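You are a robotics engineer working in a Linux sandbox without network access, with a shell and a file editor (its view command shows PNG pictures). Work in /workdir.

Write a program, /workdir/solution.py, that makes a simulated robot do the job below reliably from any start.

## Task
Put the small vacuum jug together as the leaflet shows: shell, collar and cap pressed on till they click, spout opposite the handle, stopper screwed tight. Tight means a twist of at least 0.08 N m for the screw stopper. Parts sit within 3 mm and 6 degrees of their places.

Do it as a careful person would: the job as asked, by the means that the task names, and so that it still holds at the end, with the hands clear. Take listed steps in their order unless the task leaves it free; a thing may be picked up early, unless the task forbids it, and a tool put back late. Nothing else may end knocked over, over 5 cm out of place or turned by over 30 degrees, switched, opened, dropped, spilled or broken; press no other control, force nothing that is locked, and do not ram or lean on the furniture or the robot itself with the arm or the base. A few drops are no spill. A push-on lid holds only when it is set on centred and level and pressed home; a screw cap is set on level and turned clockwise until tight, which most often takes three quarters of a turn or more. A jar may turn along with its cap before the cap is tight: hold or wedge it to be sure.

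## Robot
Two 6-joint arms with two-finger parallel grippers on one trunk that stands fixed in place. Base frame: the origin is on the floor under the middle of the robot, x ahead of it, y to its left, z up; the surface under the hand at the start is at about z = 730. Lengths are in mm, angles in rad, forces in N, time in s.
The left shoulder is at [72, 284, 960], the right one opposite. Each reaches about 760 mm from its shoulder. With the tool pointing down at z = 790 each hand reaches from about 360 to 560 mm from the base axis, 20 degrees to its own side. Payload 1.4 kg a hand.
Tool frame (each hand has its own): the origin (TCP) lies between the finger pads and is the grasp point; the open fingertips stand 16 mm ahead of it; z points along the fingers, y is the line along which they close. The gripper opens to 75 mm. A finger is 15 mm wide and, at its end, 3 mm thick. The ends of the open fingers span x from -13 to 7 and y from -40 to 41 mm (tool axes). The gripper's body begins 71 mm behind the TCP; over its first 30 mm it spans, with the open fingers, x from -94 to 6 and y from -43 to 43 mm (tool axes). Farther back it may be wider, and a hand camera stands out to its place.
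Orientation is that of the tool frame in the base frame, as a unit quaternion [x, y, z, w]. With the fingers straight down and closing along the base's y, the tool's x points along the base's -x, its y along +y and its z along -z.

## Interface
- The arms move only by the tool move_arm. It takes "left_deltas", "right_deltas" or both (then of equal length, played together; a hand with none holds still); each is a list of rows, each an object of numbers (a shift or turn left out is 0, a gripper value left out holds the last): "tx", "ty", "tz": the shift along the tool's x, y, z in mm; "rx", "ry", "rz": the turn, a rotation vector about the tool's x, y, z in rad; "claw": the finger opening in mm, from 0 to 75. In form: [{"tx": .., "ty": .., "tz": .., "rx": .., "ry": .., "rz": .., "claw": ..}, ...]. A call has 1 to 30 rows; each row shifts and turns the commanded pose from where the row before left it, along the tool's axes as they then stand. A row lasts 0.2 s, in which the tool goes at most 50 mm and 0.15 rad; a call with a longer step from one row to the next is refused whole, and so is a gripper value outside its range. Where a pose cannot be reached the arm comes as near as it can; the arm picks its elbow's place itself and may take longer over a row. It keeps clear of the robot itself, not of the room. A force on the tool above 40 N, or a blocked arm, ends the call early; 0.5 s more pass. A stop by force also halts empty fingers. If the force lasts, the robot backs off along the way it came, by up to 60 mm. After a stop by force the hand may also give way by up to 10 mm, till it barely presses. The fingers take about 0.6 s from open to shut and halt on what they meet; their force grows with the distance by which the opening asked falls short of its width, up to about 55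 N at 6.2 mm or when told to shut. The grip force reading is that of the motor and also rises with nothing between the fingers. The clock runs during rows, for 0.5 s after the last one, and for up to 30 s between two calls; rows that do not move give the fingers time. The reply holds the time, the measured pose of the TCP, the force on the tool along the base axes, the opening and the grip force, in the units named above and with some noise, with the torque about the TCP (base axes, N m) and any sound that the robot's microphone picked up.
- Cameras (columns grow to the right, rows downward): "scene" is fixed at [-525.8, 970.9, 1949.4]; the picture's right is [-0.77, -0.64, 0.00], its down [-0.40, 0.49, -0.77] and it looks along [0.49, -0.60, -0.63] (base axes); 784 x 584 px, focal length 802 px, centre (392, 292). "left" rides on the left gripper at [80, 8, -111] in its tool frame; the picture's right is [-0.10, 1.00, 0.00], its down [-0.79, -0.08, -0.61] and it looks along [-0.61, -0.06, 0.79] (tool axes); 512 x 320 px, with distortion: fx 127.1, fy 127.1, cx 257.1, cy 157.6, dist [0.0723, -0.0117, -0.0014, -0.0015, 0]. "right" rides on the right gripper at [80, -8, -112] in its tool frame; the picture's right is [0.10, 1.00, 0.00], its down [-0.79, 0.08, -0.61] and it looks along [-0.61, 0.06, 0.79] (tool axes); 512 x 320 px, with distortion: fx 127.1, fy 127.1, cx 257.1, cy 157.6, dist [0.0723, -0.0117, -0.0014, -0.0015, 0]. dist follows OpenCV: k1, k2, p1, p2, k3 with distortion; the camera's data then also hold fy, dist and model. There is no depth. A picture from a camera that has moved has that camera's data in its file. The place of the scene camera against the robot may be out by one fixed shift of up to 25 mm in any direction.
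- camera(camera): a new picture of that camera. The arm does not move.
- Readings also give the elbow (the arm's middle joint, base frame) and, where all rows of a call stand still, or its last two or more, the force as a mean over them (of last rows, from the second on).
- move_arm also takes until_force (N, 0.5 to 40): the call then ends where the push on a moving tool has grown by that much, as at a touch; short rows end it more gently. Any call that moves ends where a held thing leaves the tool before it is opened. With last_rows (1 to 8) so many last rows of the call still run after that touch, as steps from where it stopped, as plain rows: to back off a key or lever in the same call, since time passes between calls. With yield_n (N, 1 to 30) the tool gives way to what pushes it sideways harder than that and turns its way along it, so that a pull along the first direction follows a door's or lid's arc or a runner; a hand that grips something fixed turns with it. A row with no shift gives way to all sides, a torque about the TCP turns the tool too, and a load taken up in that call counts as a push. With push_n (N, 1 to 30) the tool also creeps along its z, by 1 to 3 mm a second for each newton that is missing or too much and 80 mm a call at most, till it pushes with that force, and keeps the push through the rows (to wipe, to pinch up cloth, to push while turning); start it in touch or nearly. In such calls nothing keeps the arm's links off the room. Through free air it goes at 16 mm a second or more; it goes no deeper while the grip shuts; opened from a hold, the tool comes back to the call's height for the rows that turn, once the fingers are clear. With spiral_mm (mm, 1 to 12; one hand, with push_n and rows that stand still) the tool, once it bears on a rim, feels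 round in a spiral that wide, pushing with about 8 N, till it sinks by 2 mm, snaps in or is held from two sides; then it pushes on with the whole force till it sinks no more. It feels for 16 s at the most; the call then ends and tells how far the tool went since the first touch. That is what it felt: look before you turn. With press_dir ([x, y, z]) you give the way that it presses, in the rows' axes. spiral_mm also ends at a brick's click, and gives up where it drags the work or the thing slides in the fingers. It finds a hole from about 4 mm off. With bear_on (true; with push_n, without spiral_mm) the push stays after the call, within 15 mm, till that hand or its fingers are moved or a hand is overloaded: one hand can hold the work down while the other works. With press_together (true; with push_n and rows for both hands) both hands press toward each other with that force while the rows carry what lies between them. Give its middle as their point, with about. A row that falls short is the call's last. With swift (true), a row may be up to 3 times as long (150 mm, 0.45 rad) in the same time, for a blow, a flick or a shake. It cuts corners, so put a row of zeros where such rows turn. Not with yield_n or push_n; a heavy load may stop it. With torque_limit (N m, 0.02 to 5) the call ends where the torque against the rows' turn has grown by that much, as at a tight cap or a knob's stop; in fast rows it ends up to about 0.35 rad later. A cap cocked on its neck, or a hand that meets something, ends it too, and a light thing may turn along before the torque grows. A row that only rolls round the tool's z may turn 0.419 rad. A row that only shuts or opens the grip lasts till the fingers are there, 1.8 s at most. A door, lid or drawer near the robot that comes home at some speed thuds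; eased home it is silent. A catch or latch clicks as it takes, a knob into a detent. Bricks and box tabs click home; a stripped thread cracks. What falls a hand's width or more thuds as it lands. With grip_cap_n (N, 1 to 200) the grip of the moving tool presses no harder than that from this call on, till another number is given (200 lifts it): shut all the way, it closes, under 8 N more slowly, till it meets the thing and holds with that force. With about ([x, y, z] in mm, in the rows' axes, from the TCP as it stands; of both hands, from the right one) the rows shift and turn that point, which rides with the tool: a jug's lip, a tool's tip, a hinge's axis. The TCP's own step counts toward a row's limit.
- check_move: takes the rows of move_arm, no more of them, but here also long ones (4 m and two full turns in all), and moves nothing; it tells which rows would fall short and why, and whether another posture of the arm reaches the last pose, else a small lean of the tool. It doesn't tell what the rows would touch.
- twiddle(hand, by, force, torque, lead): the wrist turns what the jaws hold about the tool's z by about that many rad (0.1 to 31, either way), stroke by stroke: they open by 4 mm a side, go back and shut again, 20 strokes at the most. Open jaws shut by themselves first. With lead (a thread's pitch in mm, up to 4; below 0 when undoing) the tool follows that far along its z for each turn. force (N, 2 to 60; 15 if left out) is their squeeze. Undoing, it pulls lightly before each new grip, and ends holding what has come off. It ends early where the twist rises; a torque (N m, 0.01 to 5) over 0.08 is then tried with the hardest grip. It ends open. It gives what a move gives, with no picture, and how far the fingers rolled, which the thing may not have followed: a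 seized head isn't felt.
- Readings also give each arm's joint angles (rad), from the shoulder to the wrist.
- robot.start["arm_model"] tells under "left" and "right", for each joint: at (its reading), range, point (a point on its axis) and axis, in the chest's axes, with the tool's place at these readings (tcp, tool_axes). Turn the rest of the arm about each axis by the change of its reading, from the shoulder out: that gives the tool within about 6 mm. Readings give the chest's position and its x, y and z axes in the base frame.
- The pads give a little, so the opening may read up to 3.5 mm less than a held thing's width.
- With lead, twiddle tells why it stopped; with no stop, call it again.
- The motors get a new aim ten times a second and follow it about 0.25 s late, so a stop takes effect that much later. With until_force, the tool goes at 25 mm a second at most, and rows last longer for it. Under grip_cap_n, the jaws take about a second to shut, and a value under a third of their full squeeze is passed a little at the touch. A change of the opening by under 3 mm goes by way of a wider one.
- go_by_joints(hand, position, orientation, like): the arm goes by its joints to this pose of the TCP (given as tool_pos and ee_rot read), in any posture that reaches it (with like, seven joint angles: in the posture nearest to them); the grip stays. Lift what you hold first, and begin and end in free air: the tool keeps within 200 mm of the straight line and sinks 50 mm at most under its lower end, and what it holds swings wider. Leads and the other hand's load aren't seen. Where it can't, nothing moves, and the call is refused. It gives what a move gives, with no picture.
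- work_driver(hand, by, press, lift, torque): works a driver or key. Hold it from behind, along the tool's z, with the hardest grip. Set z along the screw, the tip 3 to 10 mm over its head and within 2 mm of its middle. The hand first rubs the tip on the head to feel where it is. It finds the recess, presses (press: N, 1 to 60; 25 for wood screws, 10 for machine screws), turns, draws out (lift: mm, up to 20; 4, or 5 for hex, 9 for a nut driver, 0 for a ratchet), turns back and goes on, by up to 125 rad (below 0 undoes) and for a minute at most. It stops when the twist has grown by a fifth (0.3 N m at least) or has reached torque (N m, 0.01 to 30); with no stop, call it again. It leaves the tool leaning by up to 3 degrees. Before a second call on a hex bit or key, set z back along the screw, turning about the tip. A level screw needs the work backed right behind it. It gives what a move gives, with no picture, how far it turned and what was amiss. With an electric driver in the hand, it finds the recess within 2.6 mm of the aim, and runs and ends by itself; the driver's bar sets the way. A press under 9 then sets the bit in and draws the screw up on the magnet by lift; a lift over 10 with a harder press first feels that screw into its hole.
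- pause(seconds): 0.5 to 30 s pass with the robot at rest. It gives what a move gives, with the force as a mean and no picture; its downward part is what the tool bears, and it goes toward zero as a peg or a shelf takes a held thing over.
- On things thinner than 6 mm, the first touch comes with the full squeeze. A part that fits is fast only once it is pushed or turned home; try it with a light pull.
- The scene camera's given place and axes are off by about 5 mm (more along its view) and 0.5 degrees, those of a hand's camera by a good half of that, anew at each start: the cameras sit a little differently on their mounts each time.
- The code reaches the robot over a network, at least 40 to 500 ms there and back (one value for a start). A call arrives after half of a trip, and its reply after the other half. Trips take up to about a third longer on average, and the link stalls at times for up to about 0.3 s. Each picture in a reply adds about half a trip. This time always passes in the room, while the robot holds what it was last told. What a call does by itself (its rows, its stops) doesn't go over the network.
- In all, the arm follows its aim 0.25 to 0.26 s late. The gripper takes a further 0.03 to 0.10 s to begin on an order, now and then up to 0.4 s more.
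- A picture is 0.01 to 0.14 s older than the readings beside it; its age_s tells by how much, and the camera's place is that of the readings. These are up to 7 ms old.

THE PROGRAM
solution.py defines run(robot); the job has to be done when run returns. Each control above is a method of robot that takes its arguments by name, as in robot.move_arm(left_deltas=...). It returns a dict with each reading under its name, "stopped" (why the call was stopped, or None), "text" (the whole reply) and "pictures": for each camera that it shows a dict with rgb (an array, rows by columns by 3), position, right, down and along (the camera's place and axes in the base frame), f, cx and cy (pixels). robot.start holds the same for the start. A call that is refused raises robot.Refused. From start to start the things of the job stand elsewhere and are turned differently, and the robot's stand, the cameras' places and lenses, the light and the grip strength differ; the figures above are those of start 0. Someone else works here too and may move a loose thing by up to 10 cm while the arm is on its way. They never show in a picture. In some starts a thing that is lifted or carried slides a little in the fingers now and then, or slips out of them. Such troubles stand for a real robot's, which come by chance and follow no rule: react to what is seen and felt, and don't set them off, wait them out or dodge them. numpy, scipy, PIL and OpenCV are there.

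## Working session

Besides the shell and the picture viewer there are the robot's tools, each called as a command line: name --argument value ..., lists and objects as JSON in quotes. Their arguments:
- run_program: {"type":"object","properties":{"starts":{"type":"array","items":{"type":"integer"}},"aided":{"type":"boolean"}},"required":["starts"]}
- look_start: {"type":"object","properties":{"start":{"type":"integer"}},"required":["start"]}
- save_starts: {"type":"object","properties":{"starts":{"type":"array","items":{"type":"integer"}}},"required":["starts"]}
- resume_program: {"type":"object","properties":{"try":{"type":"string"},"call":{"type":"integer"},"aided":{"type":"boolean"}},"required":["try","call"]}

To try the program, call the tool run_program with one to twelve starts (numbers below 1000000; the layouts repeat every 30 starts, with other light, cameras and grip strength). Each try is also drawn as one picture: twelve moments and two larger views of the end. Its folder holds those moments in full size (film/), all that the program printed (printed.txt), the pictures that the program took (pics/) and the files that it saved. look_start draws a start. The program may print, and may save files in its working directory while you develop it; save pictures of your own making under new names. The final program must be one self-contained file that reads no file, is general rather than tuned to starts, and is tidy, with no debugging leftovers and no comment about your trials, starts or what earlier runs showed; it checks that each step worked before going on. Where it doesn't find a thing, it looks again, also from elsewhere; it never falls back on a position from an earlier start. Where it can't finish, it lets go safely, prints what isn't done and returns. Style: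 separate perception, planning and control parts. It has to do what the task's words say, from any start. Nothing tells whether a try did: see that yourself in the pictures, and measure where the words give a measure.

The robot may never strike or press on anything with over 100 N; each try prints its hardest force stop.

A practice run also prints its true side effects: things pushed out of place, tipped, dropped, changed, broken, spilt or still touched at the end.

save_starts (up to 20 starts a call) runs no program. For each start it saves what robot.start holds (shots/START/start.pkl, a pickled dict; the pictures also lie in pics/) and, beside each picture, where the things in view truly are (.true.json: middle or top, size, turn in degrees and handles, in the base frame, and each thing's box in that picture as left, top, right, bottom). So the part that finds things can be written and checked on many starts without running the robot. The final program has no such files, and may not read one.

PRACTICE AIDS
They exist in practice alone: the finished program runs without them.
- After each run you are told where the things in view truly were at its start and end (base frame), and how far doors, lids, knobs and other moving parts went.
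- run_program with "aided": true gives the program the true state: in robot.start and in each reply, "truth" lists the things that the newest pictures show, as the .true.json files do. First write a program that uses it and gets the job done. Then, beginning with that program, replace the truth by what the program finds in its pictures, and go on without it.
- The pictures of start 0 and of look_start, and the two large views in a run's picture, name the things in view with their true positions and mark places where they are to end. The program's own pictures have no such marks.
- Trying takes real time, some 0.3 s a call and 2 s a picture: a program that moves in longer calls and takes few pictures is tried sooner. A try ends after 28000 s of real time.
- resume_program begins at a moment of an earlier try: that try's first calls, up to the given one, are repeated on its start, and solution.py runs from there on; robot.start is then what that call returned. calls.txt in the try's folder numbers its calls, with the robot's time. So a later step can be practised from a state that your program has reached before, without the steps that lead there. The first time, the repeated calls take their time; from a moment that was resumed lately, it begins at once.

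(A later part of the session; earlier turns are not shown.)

View /workdir/v/a.png

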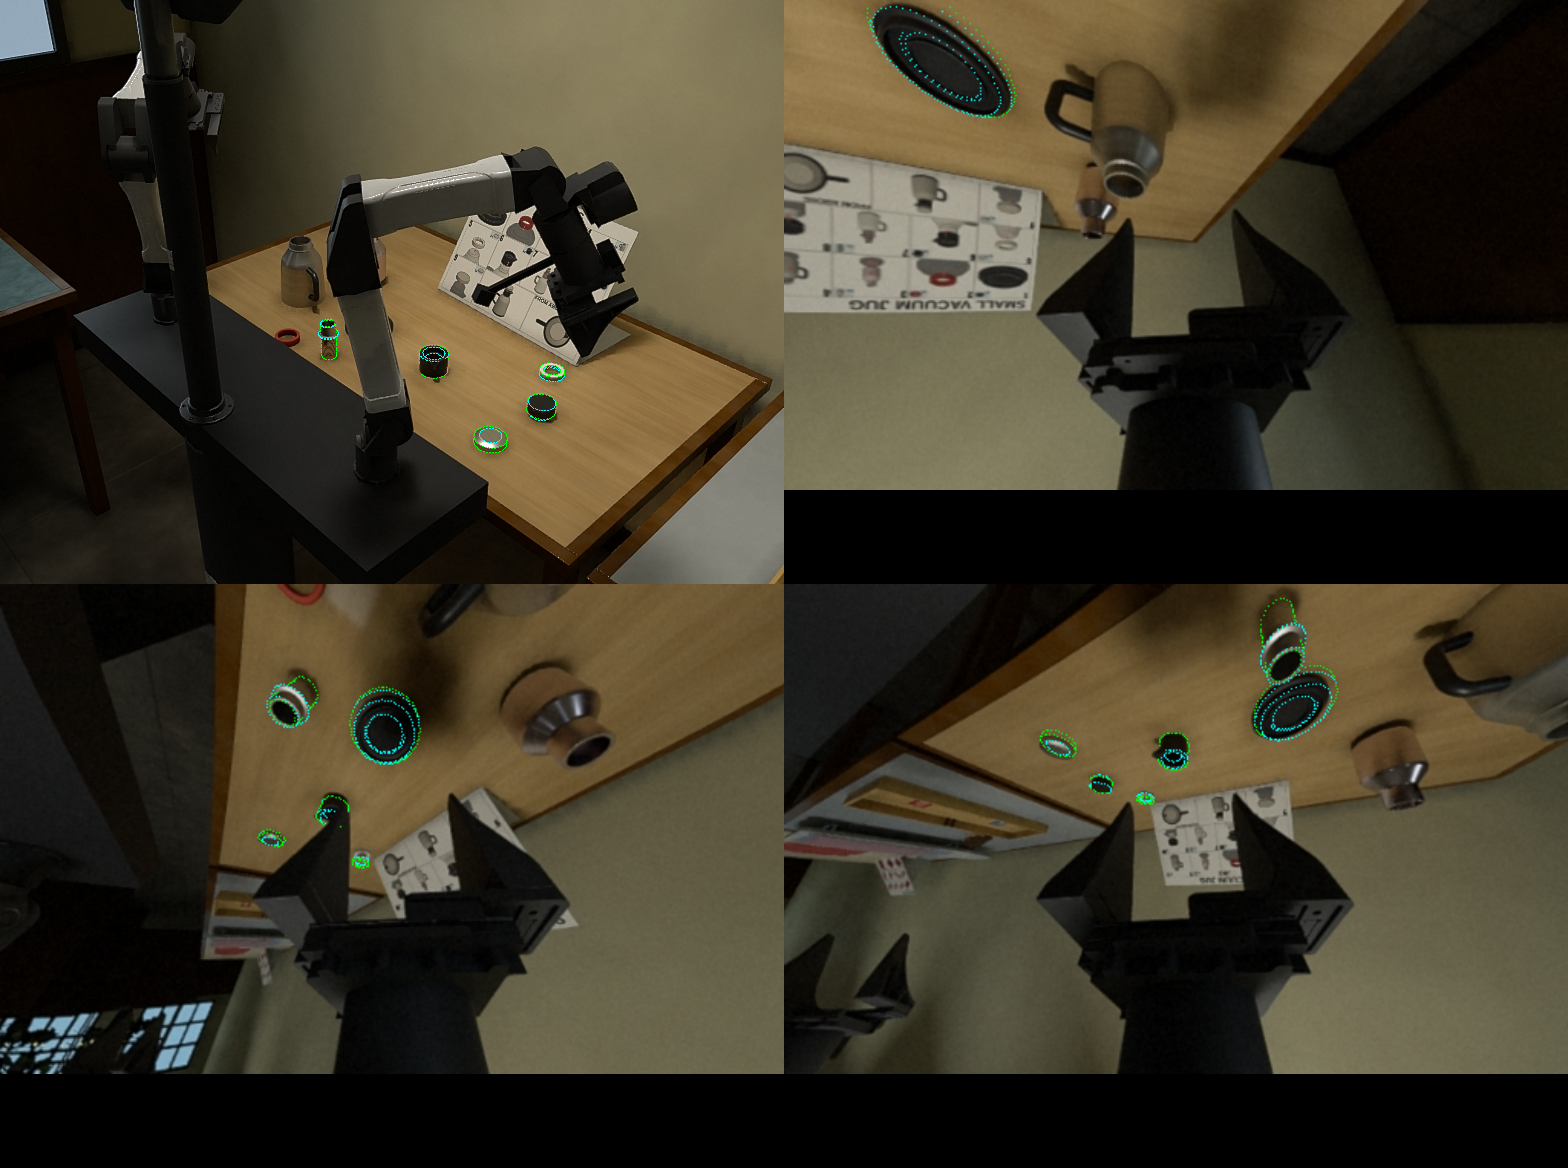

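```bash
cd /workdir && ls -la src runs | head -80 && wc -l src/*.py
```

```text
runs:
total 392
drwxr-xr-x 98 agent agent 4096 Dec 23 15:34 .
drwxr-xr-x 10 agent agent 4096 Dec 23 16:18 ..
drwxr-xr-x  3 agent agent 4096 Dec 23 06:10 003_start4
drwxr-xr-x  4 agent agent 4096 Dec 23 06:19 004_start25
drwxr-xr-x  4 agent agent 4096 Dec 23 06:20 005_start25
drwxr-xr-x  4 agent agent 4096 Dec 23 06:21 005_start55
drwxr-xr-x  4 agent agent 4096 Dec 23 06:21 005_start85
drwxr-xr-x  4 agent agent 4096 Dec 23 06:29 006_start25
drwxr-xr-x  4 agent agent 4096 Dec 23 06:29 006_start55
drwxr-xr-x  4 agent agent 4096 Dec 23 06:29 006_start85
drwxr-xr-x  4 agent agent 4096 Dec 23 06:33 007_start25
drwxr-xr-x  4 agent agent 4096 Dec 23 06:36 008_start25
drwxr-xr-x  4 agent agent 4096 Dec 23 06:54 009_start27
drwxr-xr-x  4 agent agent 4096 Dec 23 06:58 010_start27
drwxr-xr-x  4 agent agent 4096 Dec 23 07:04 011_start27
drwxr-xr-x  4 agent agent 4096 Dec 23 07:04 011_start3
drwxr-xr-x  4 agent agent 4096 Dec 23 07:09 012_start27
drwxr-xr-x  4 agent agent 4096 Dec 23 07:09 012_start3
drwxr-xr-x  4 agent agent 4096 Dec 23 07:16 013_start27
drwxr-xr-x  4 agent agent 4096 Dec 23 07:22 014_start21
drwxr-xr-x  4 agent agent 4096 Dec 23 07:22 014_start27
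drwxr-xr-x  4 agent agent 4096 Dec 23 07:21 014_start9
drwxr-xr-x  4 agent agent 4096 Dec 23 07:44 015_start27
drwxr-xr-x  4 agent agent 4096 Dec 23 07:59 016_start27
drwxr-xr-x  4 agent agent 4096 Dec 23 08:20 017_start27
drwxr-xr-x  4 agent agent 4096 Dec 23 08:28 018_start27
drwxr-xr-x  4 agent agent 4096 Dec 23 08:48 019_start27
drwxr-xr-x  4 agent agent 4096 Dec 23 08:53 020_start21
drwxr-xr-x  4 agent agent 4096 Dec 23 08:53 020_start27
drwxr-xr-x  4 agent agent 4096 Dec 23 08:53 020_start3
drwxr-xr-x  4 agent agent 4096 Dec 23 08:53 020_start9
drwxr-xr-x  4 agent agent 4096 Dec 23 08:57 021_start21
drwxr-xr-x  4 agent agent 4096 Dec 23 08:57 021_start3
drwxr-xr-x  4 agent agent 4096 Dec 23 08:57 021_start9
drwxr-xr-x  4 agent agent 4096 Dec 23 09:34 022_start15
drwxr-xr-x  4 agent agent 4096 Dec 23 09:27 022_start27
drwxr-xr-x  4 agent agent 4096 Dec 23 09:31 022_start3
drwxr-xr-x  4 agent agent 4096 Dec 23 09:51 023_start15
drwxr-xr-x  4 agent agent 4096 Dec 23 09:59 024_start15
drwxr-xr-x  3 agent agent 4096 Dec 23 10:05 025_start15
drwxr-xr-x  4 agent agent 4096 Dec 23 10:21 026_start15
drwxr-xr-x  3 agent agent 4096 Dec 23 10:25 027_start15
drwxr-xr-x  3 agent agent 4096 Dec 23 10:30 028_start15
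drwxr-xr-x  3 agent agent 4096 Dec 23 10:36 029_start15
drwxr-xr-x  3 agent agent 4096 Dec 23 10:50 030_start15
drwxr-xr-x  4 agent agent 4096 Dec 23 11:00 031_start15
drwxr-xr-x  4 agent agent 4096 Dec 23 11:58 032_start15
drwxr-xr-x  4 agent agent 4096 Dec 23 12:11 033_start0
drwxr-xr-x  4 agent agent 4096 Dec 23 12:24 033_start1
drwxr-xr-x  4 agent agent 4096 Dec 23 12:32 033_start15
drwxr-xr-x  4 agent agent 4096 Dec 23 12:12 033_start2
drwxr-xr-x  4 agent agent 4096 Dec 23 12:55 034_start15
drwxr-xr-x  4 agent agent 4096 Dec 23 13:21 035_start0
drwxr-xr-x  4 agent agent 4096 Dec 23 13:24 035_start10
drwxr-xr-x  4 agent agent 4096 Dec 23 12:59 035_start11
drwxr-xr-x  4 agent agent 4096 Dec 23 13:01 035_start12
drwxr-xr-x  4 agent agent 4096 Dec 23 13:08 035_start3
drwxr-xr-x  4 agent agent 4096 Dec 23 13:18 035_start4
drwxr-xr-x  4 agent agent 4096 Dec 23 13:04 035_start5
drwxr-xr-x  4 agent agent 4096 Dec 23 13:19 035_start7
drwxr-xr-x  4 agent agent 4096 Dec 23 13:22 035_start8
drwxr-xr-x  4 agent agent 4096 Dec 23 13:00 035_start9
drwxr-xr-x  4 agent agent 4096 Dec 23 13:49 036_start3
drwxr-xr-x  4 agent agent 4096 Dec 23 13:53 037_start3
drwxr-xr-x  4 agent agent 4096 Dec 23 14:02 038_start66
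drwxr-xr-x  4 agent agent 4096 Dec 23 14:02 038_start73
drwxr-xr-x  4 agent agent 4096 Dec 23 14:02 038_start74
drwxr-xr-x  4 agent agent 4096 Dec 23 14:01 038_start76
drwxr-xr-x  4 agent agent 4096 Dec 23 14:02 038_start77
drwxr-xr-x  4 agent agent 4096 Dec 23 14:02 038_start78
drwxr-xr-x  4 agent agent 4096 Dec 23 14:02 038_start79
drwxr-xr-x  4 agent agent 4096 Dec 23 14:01 038_start80
drwxr-xr-x  4 agent agent 4096 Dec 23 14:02 038_start81
drwxr-xr-x  4 agent agent 4096 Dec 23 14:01 038_start82
drwxr-xr-x  4 agent agent 4096 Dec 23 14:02 038_start83
drwxr-xr-x  4 agent agent 4096 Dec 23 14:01 038_start84
drwxr-xr-x  4 agent agent 4096 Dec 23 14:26 039_start66
drwxr-xr-x  4 agent agent 4096 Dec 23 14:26 039_start73
   394 src/a_model.py
   249 src/b_world.py
   212 src/c_fit.py
   195 src/d_find.py
   396 src/e_plan.py
   216 src/f_control.py
   527 src/g_job.py
  2189 total
```

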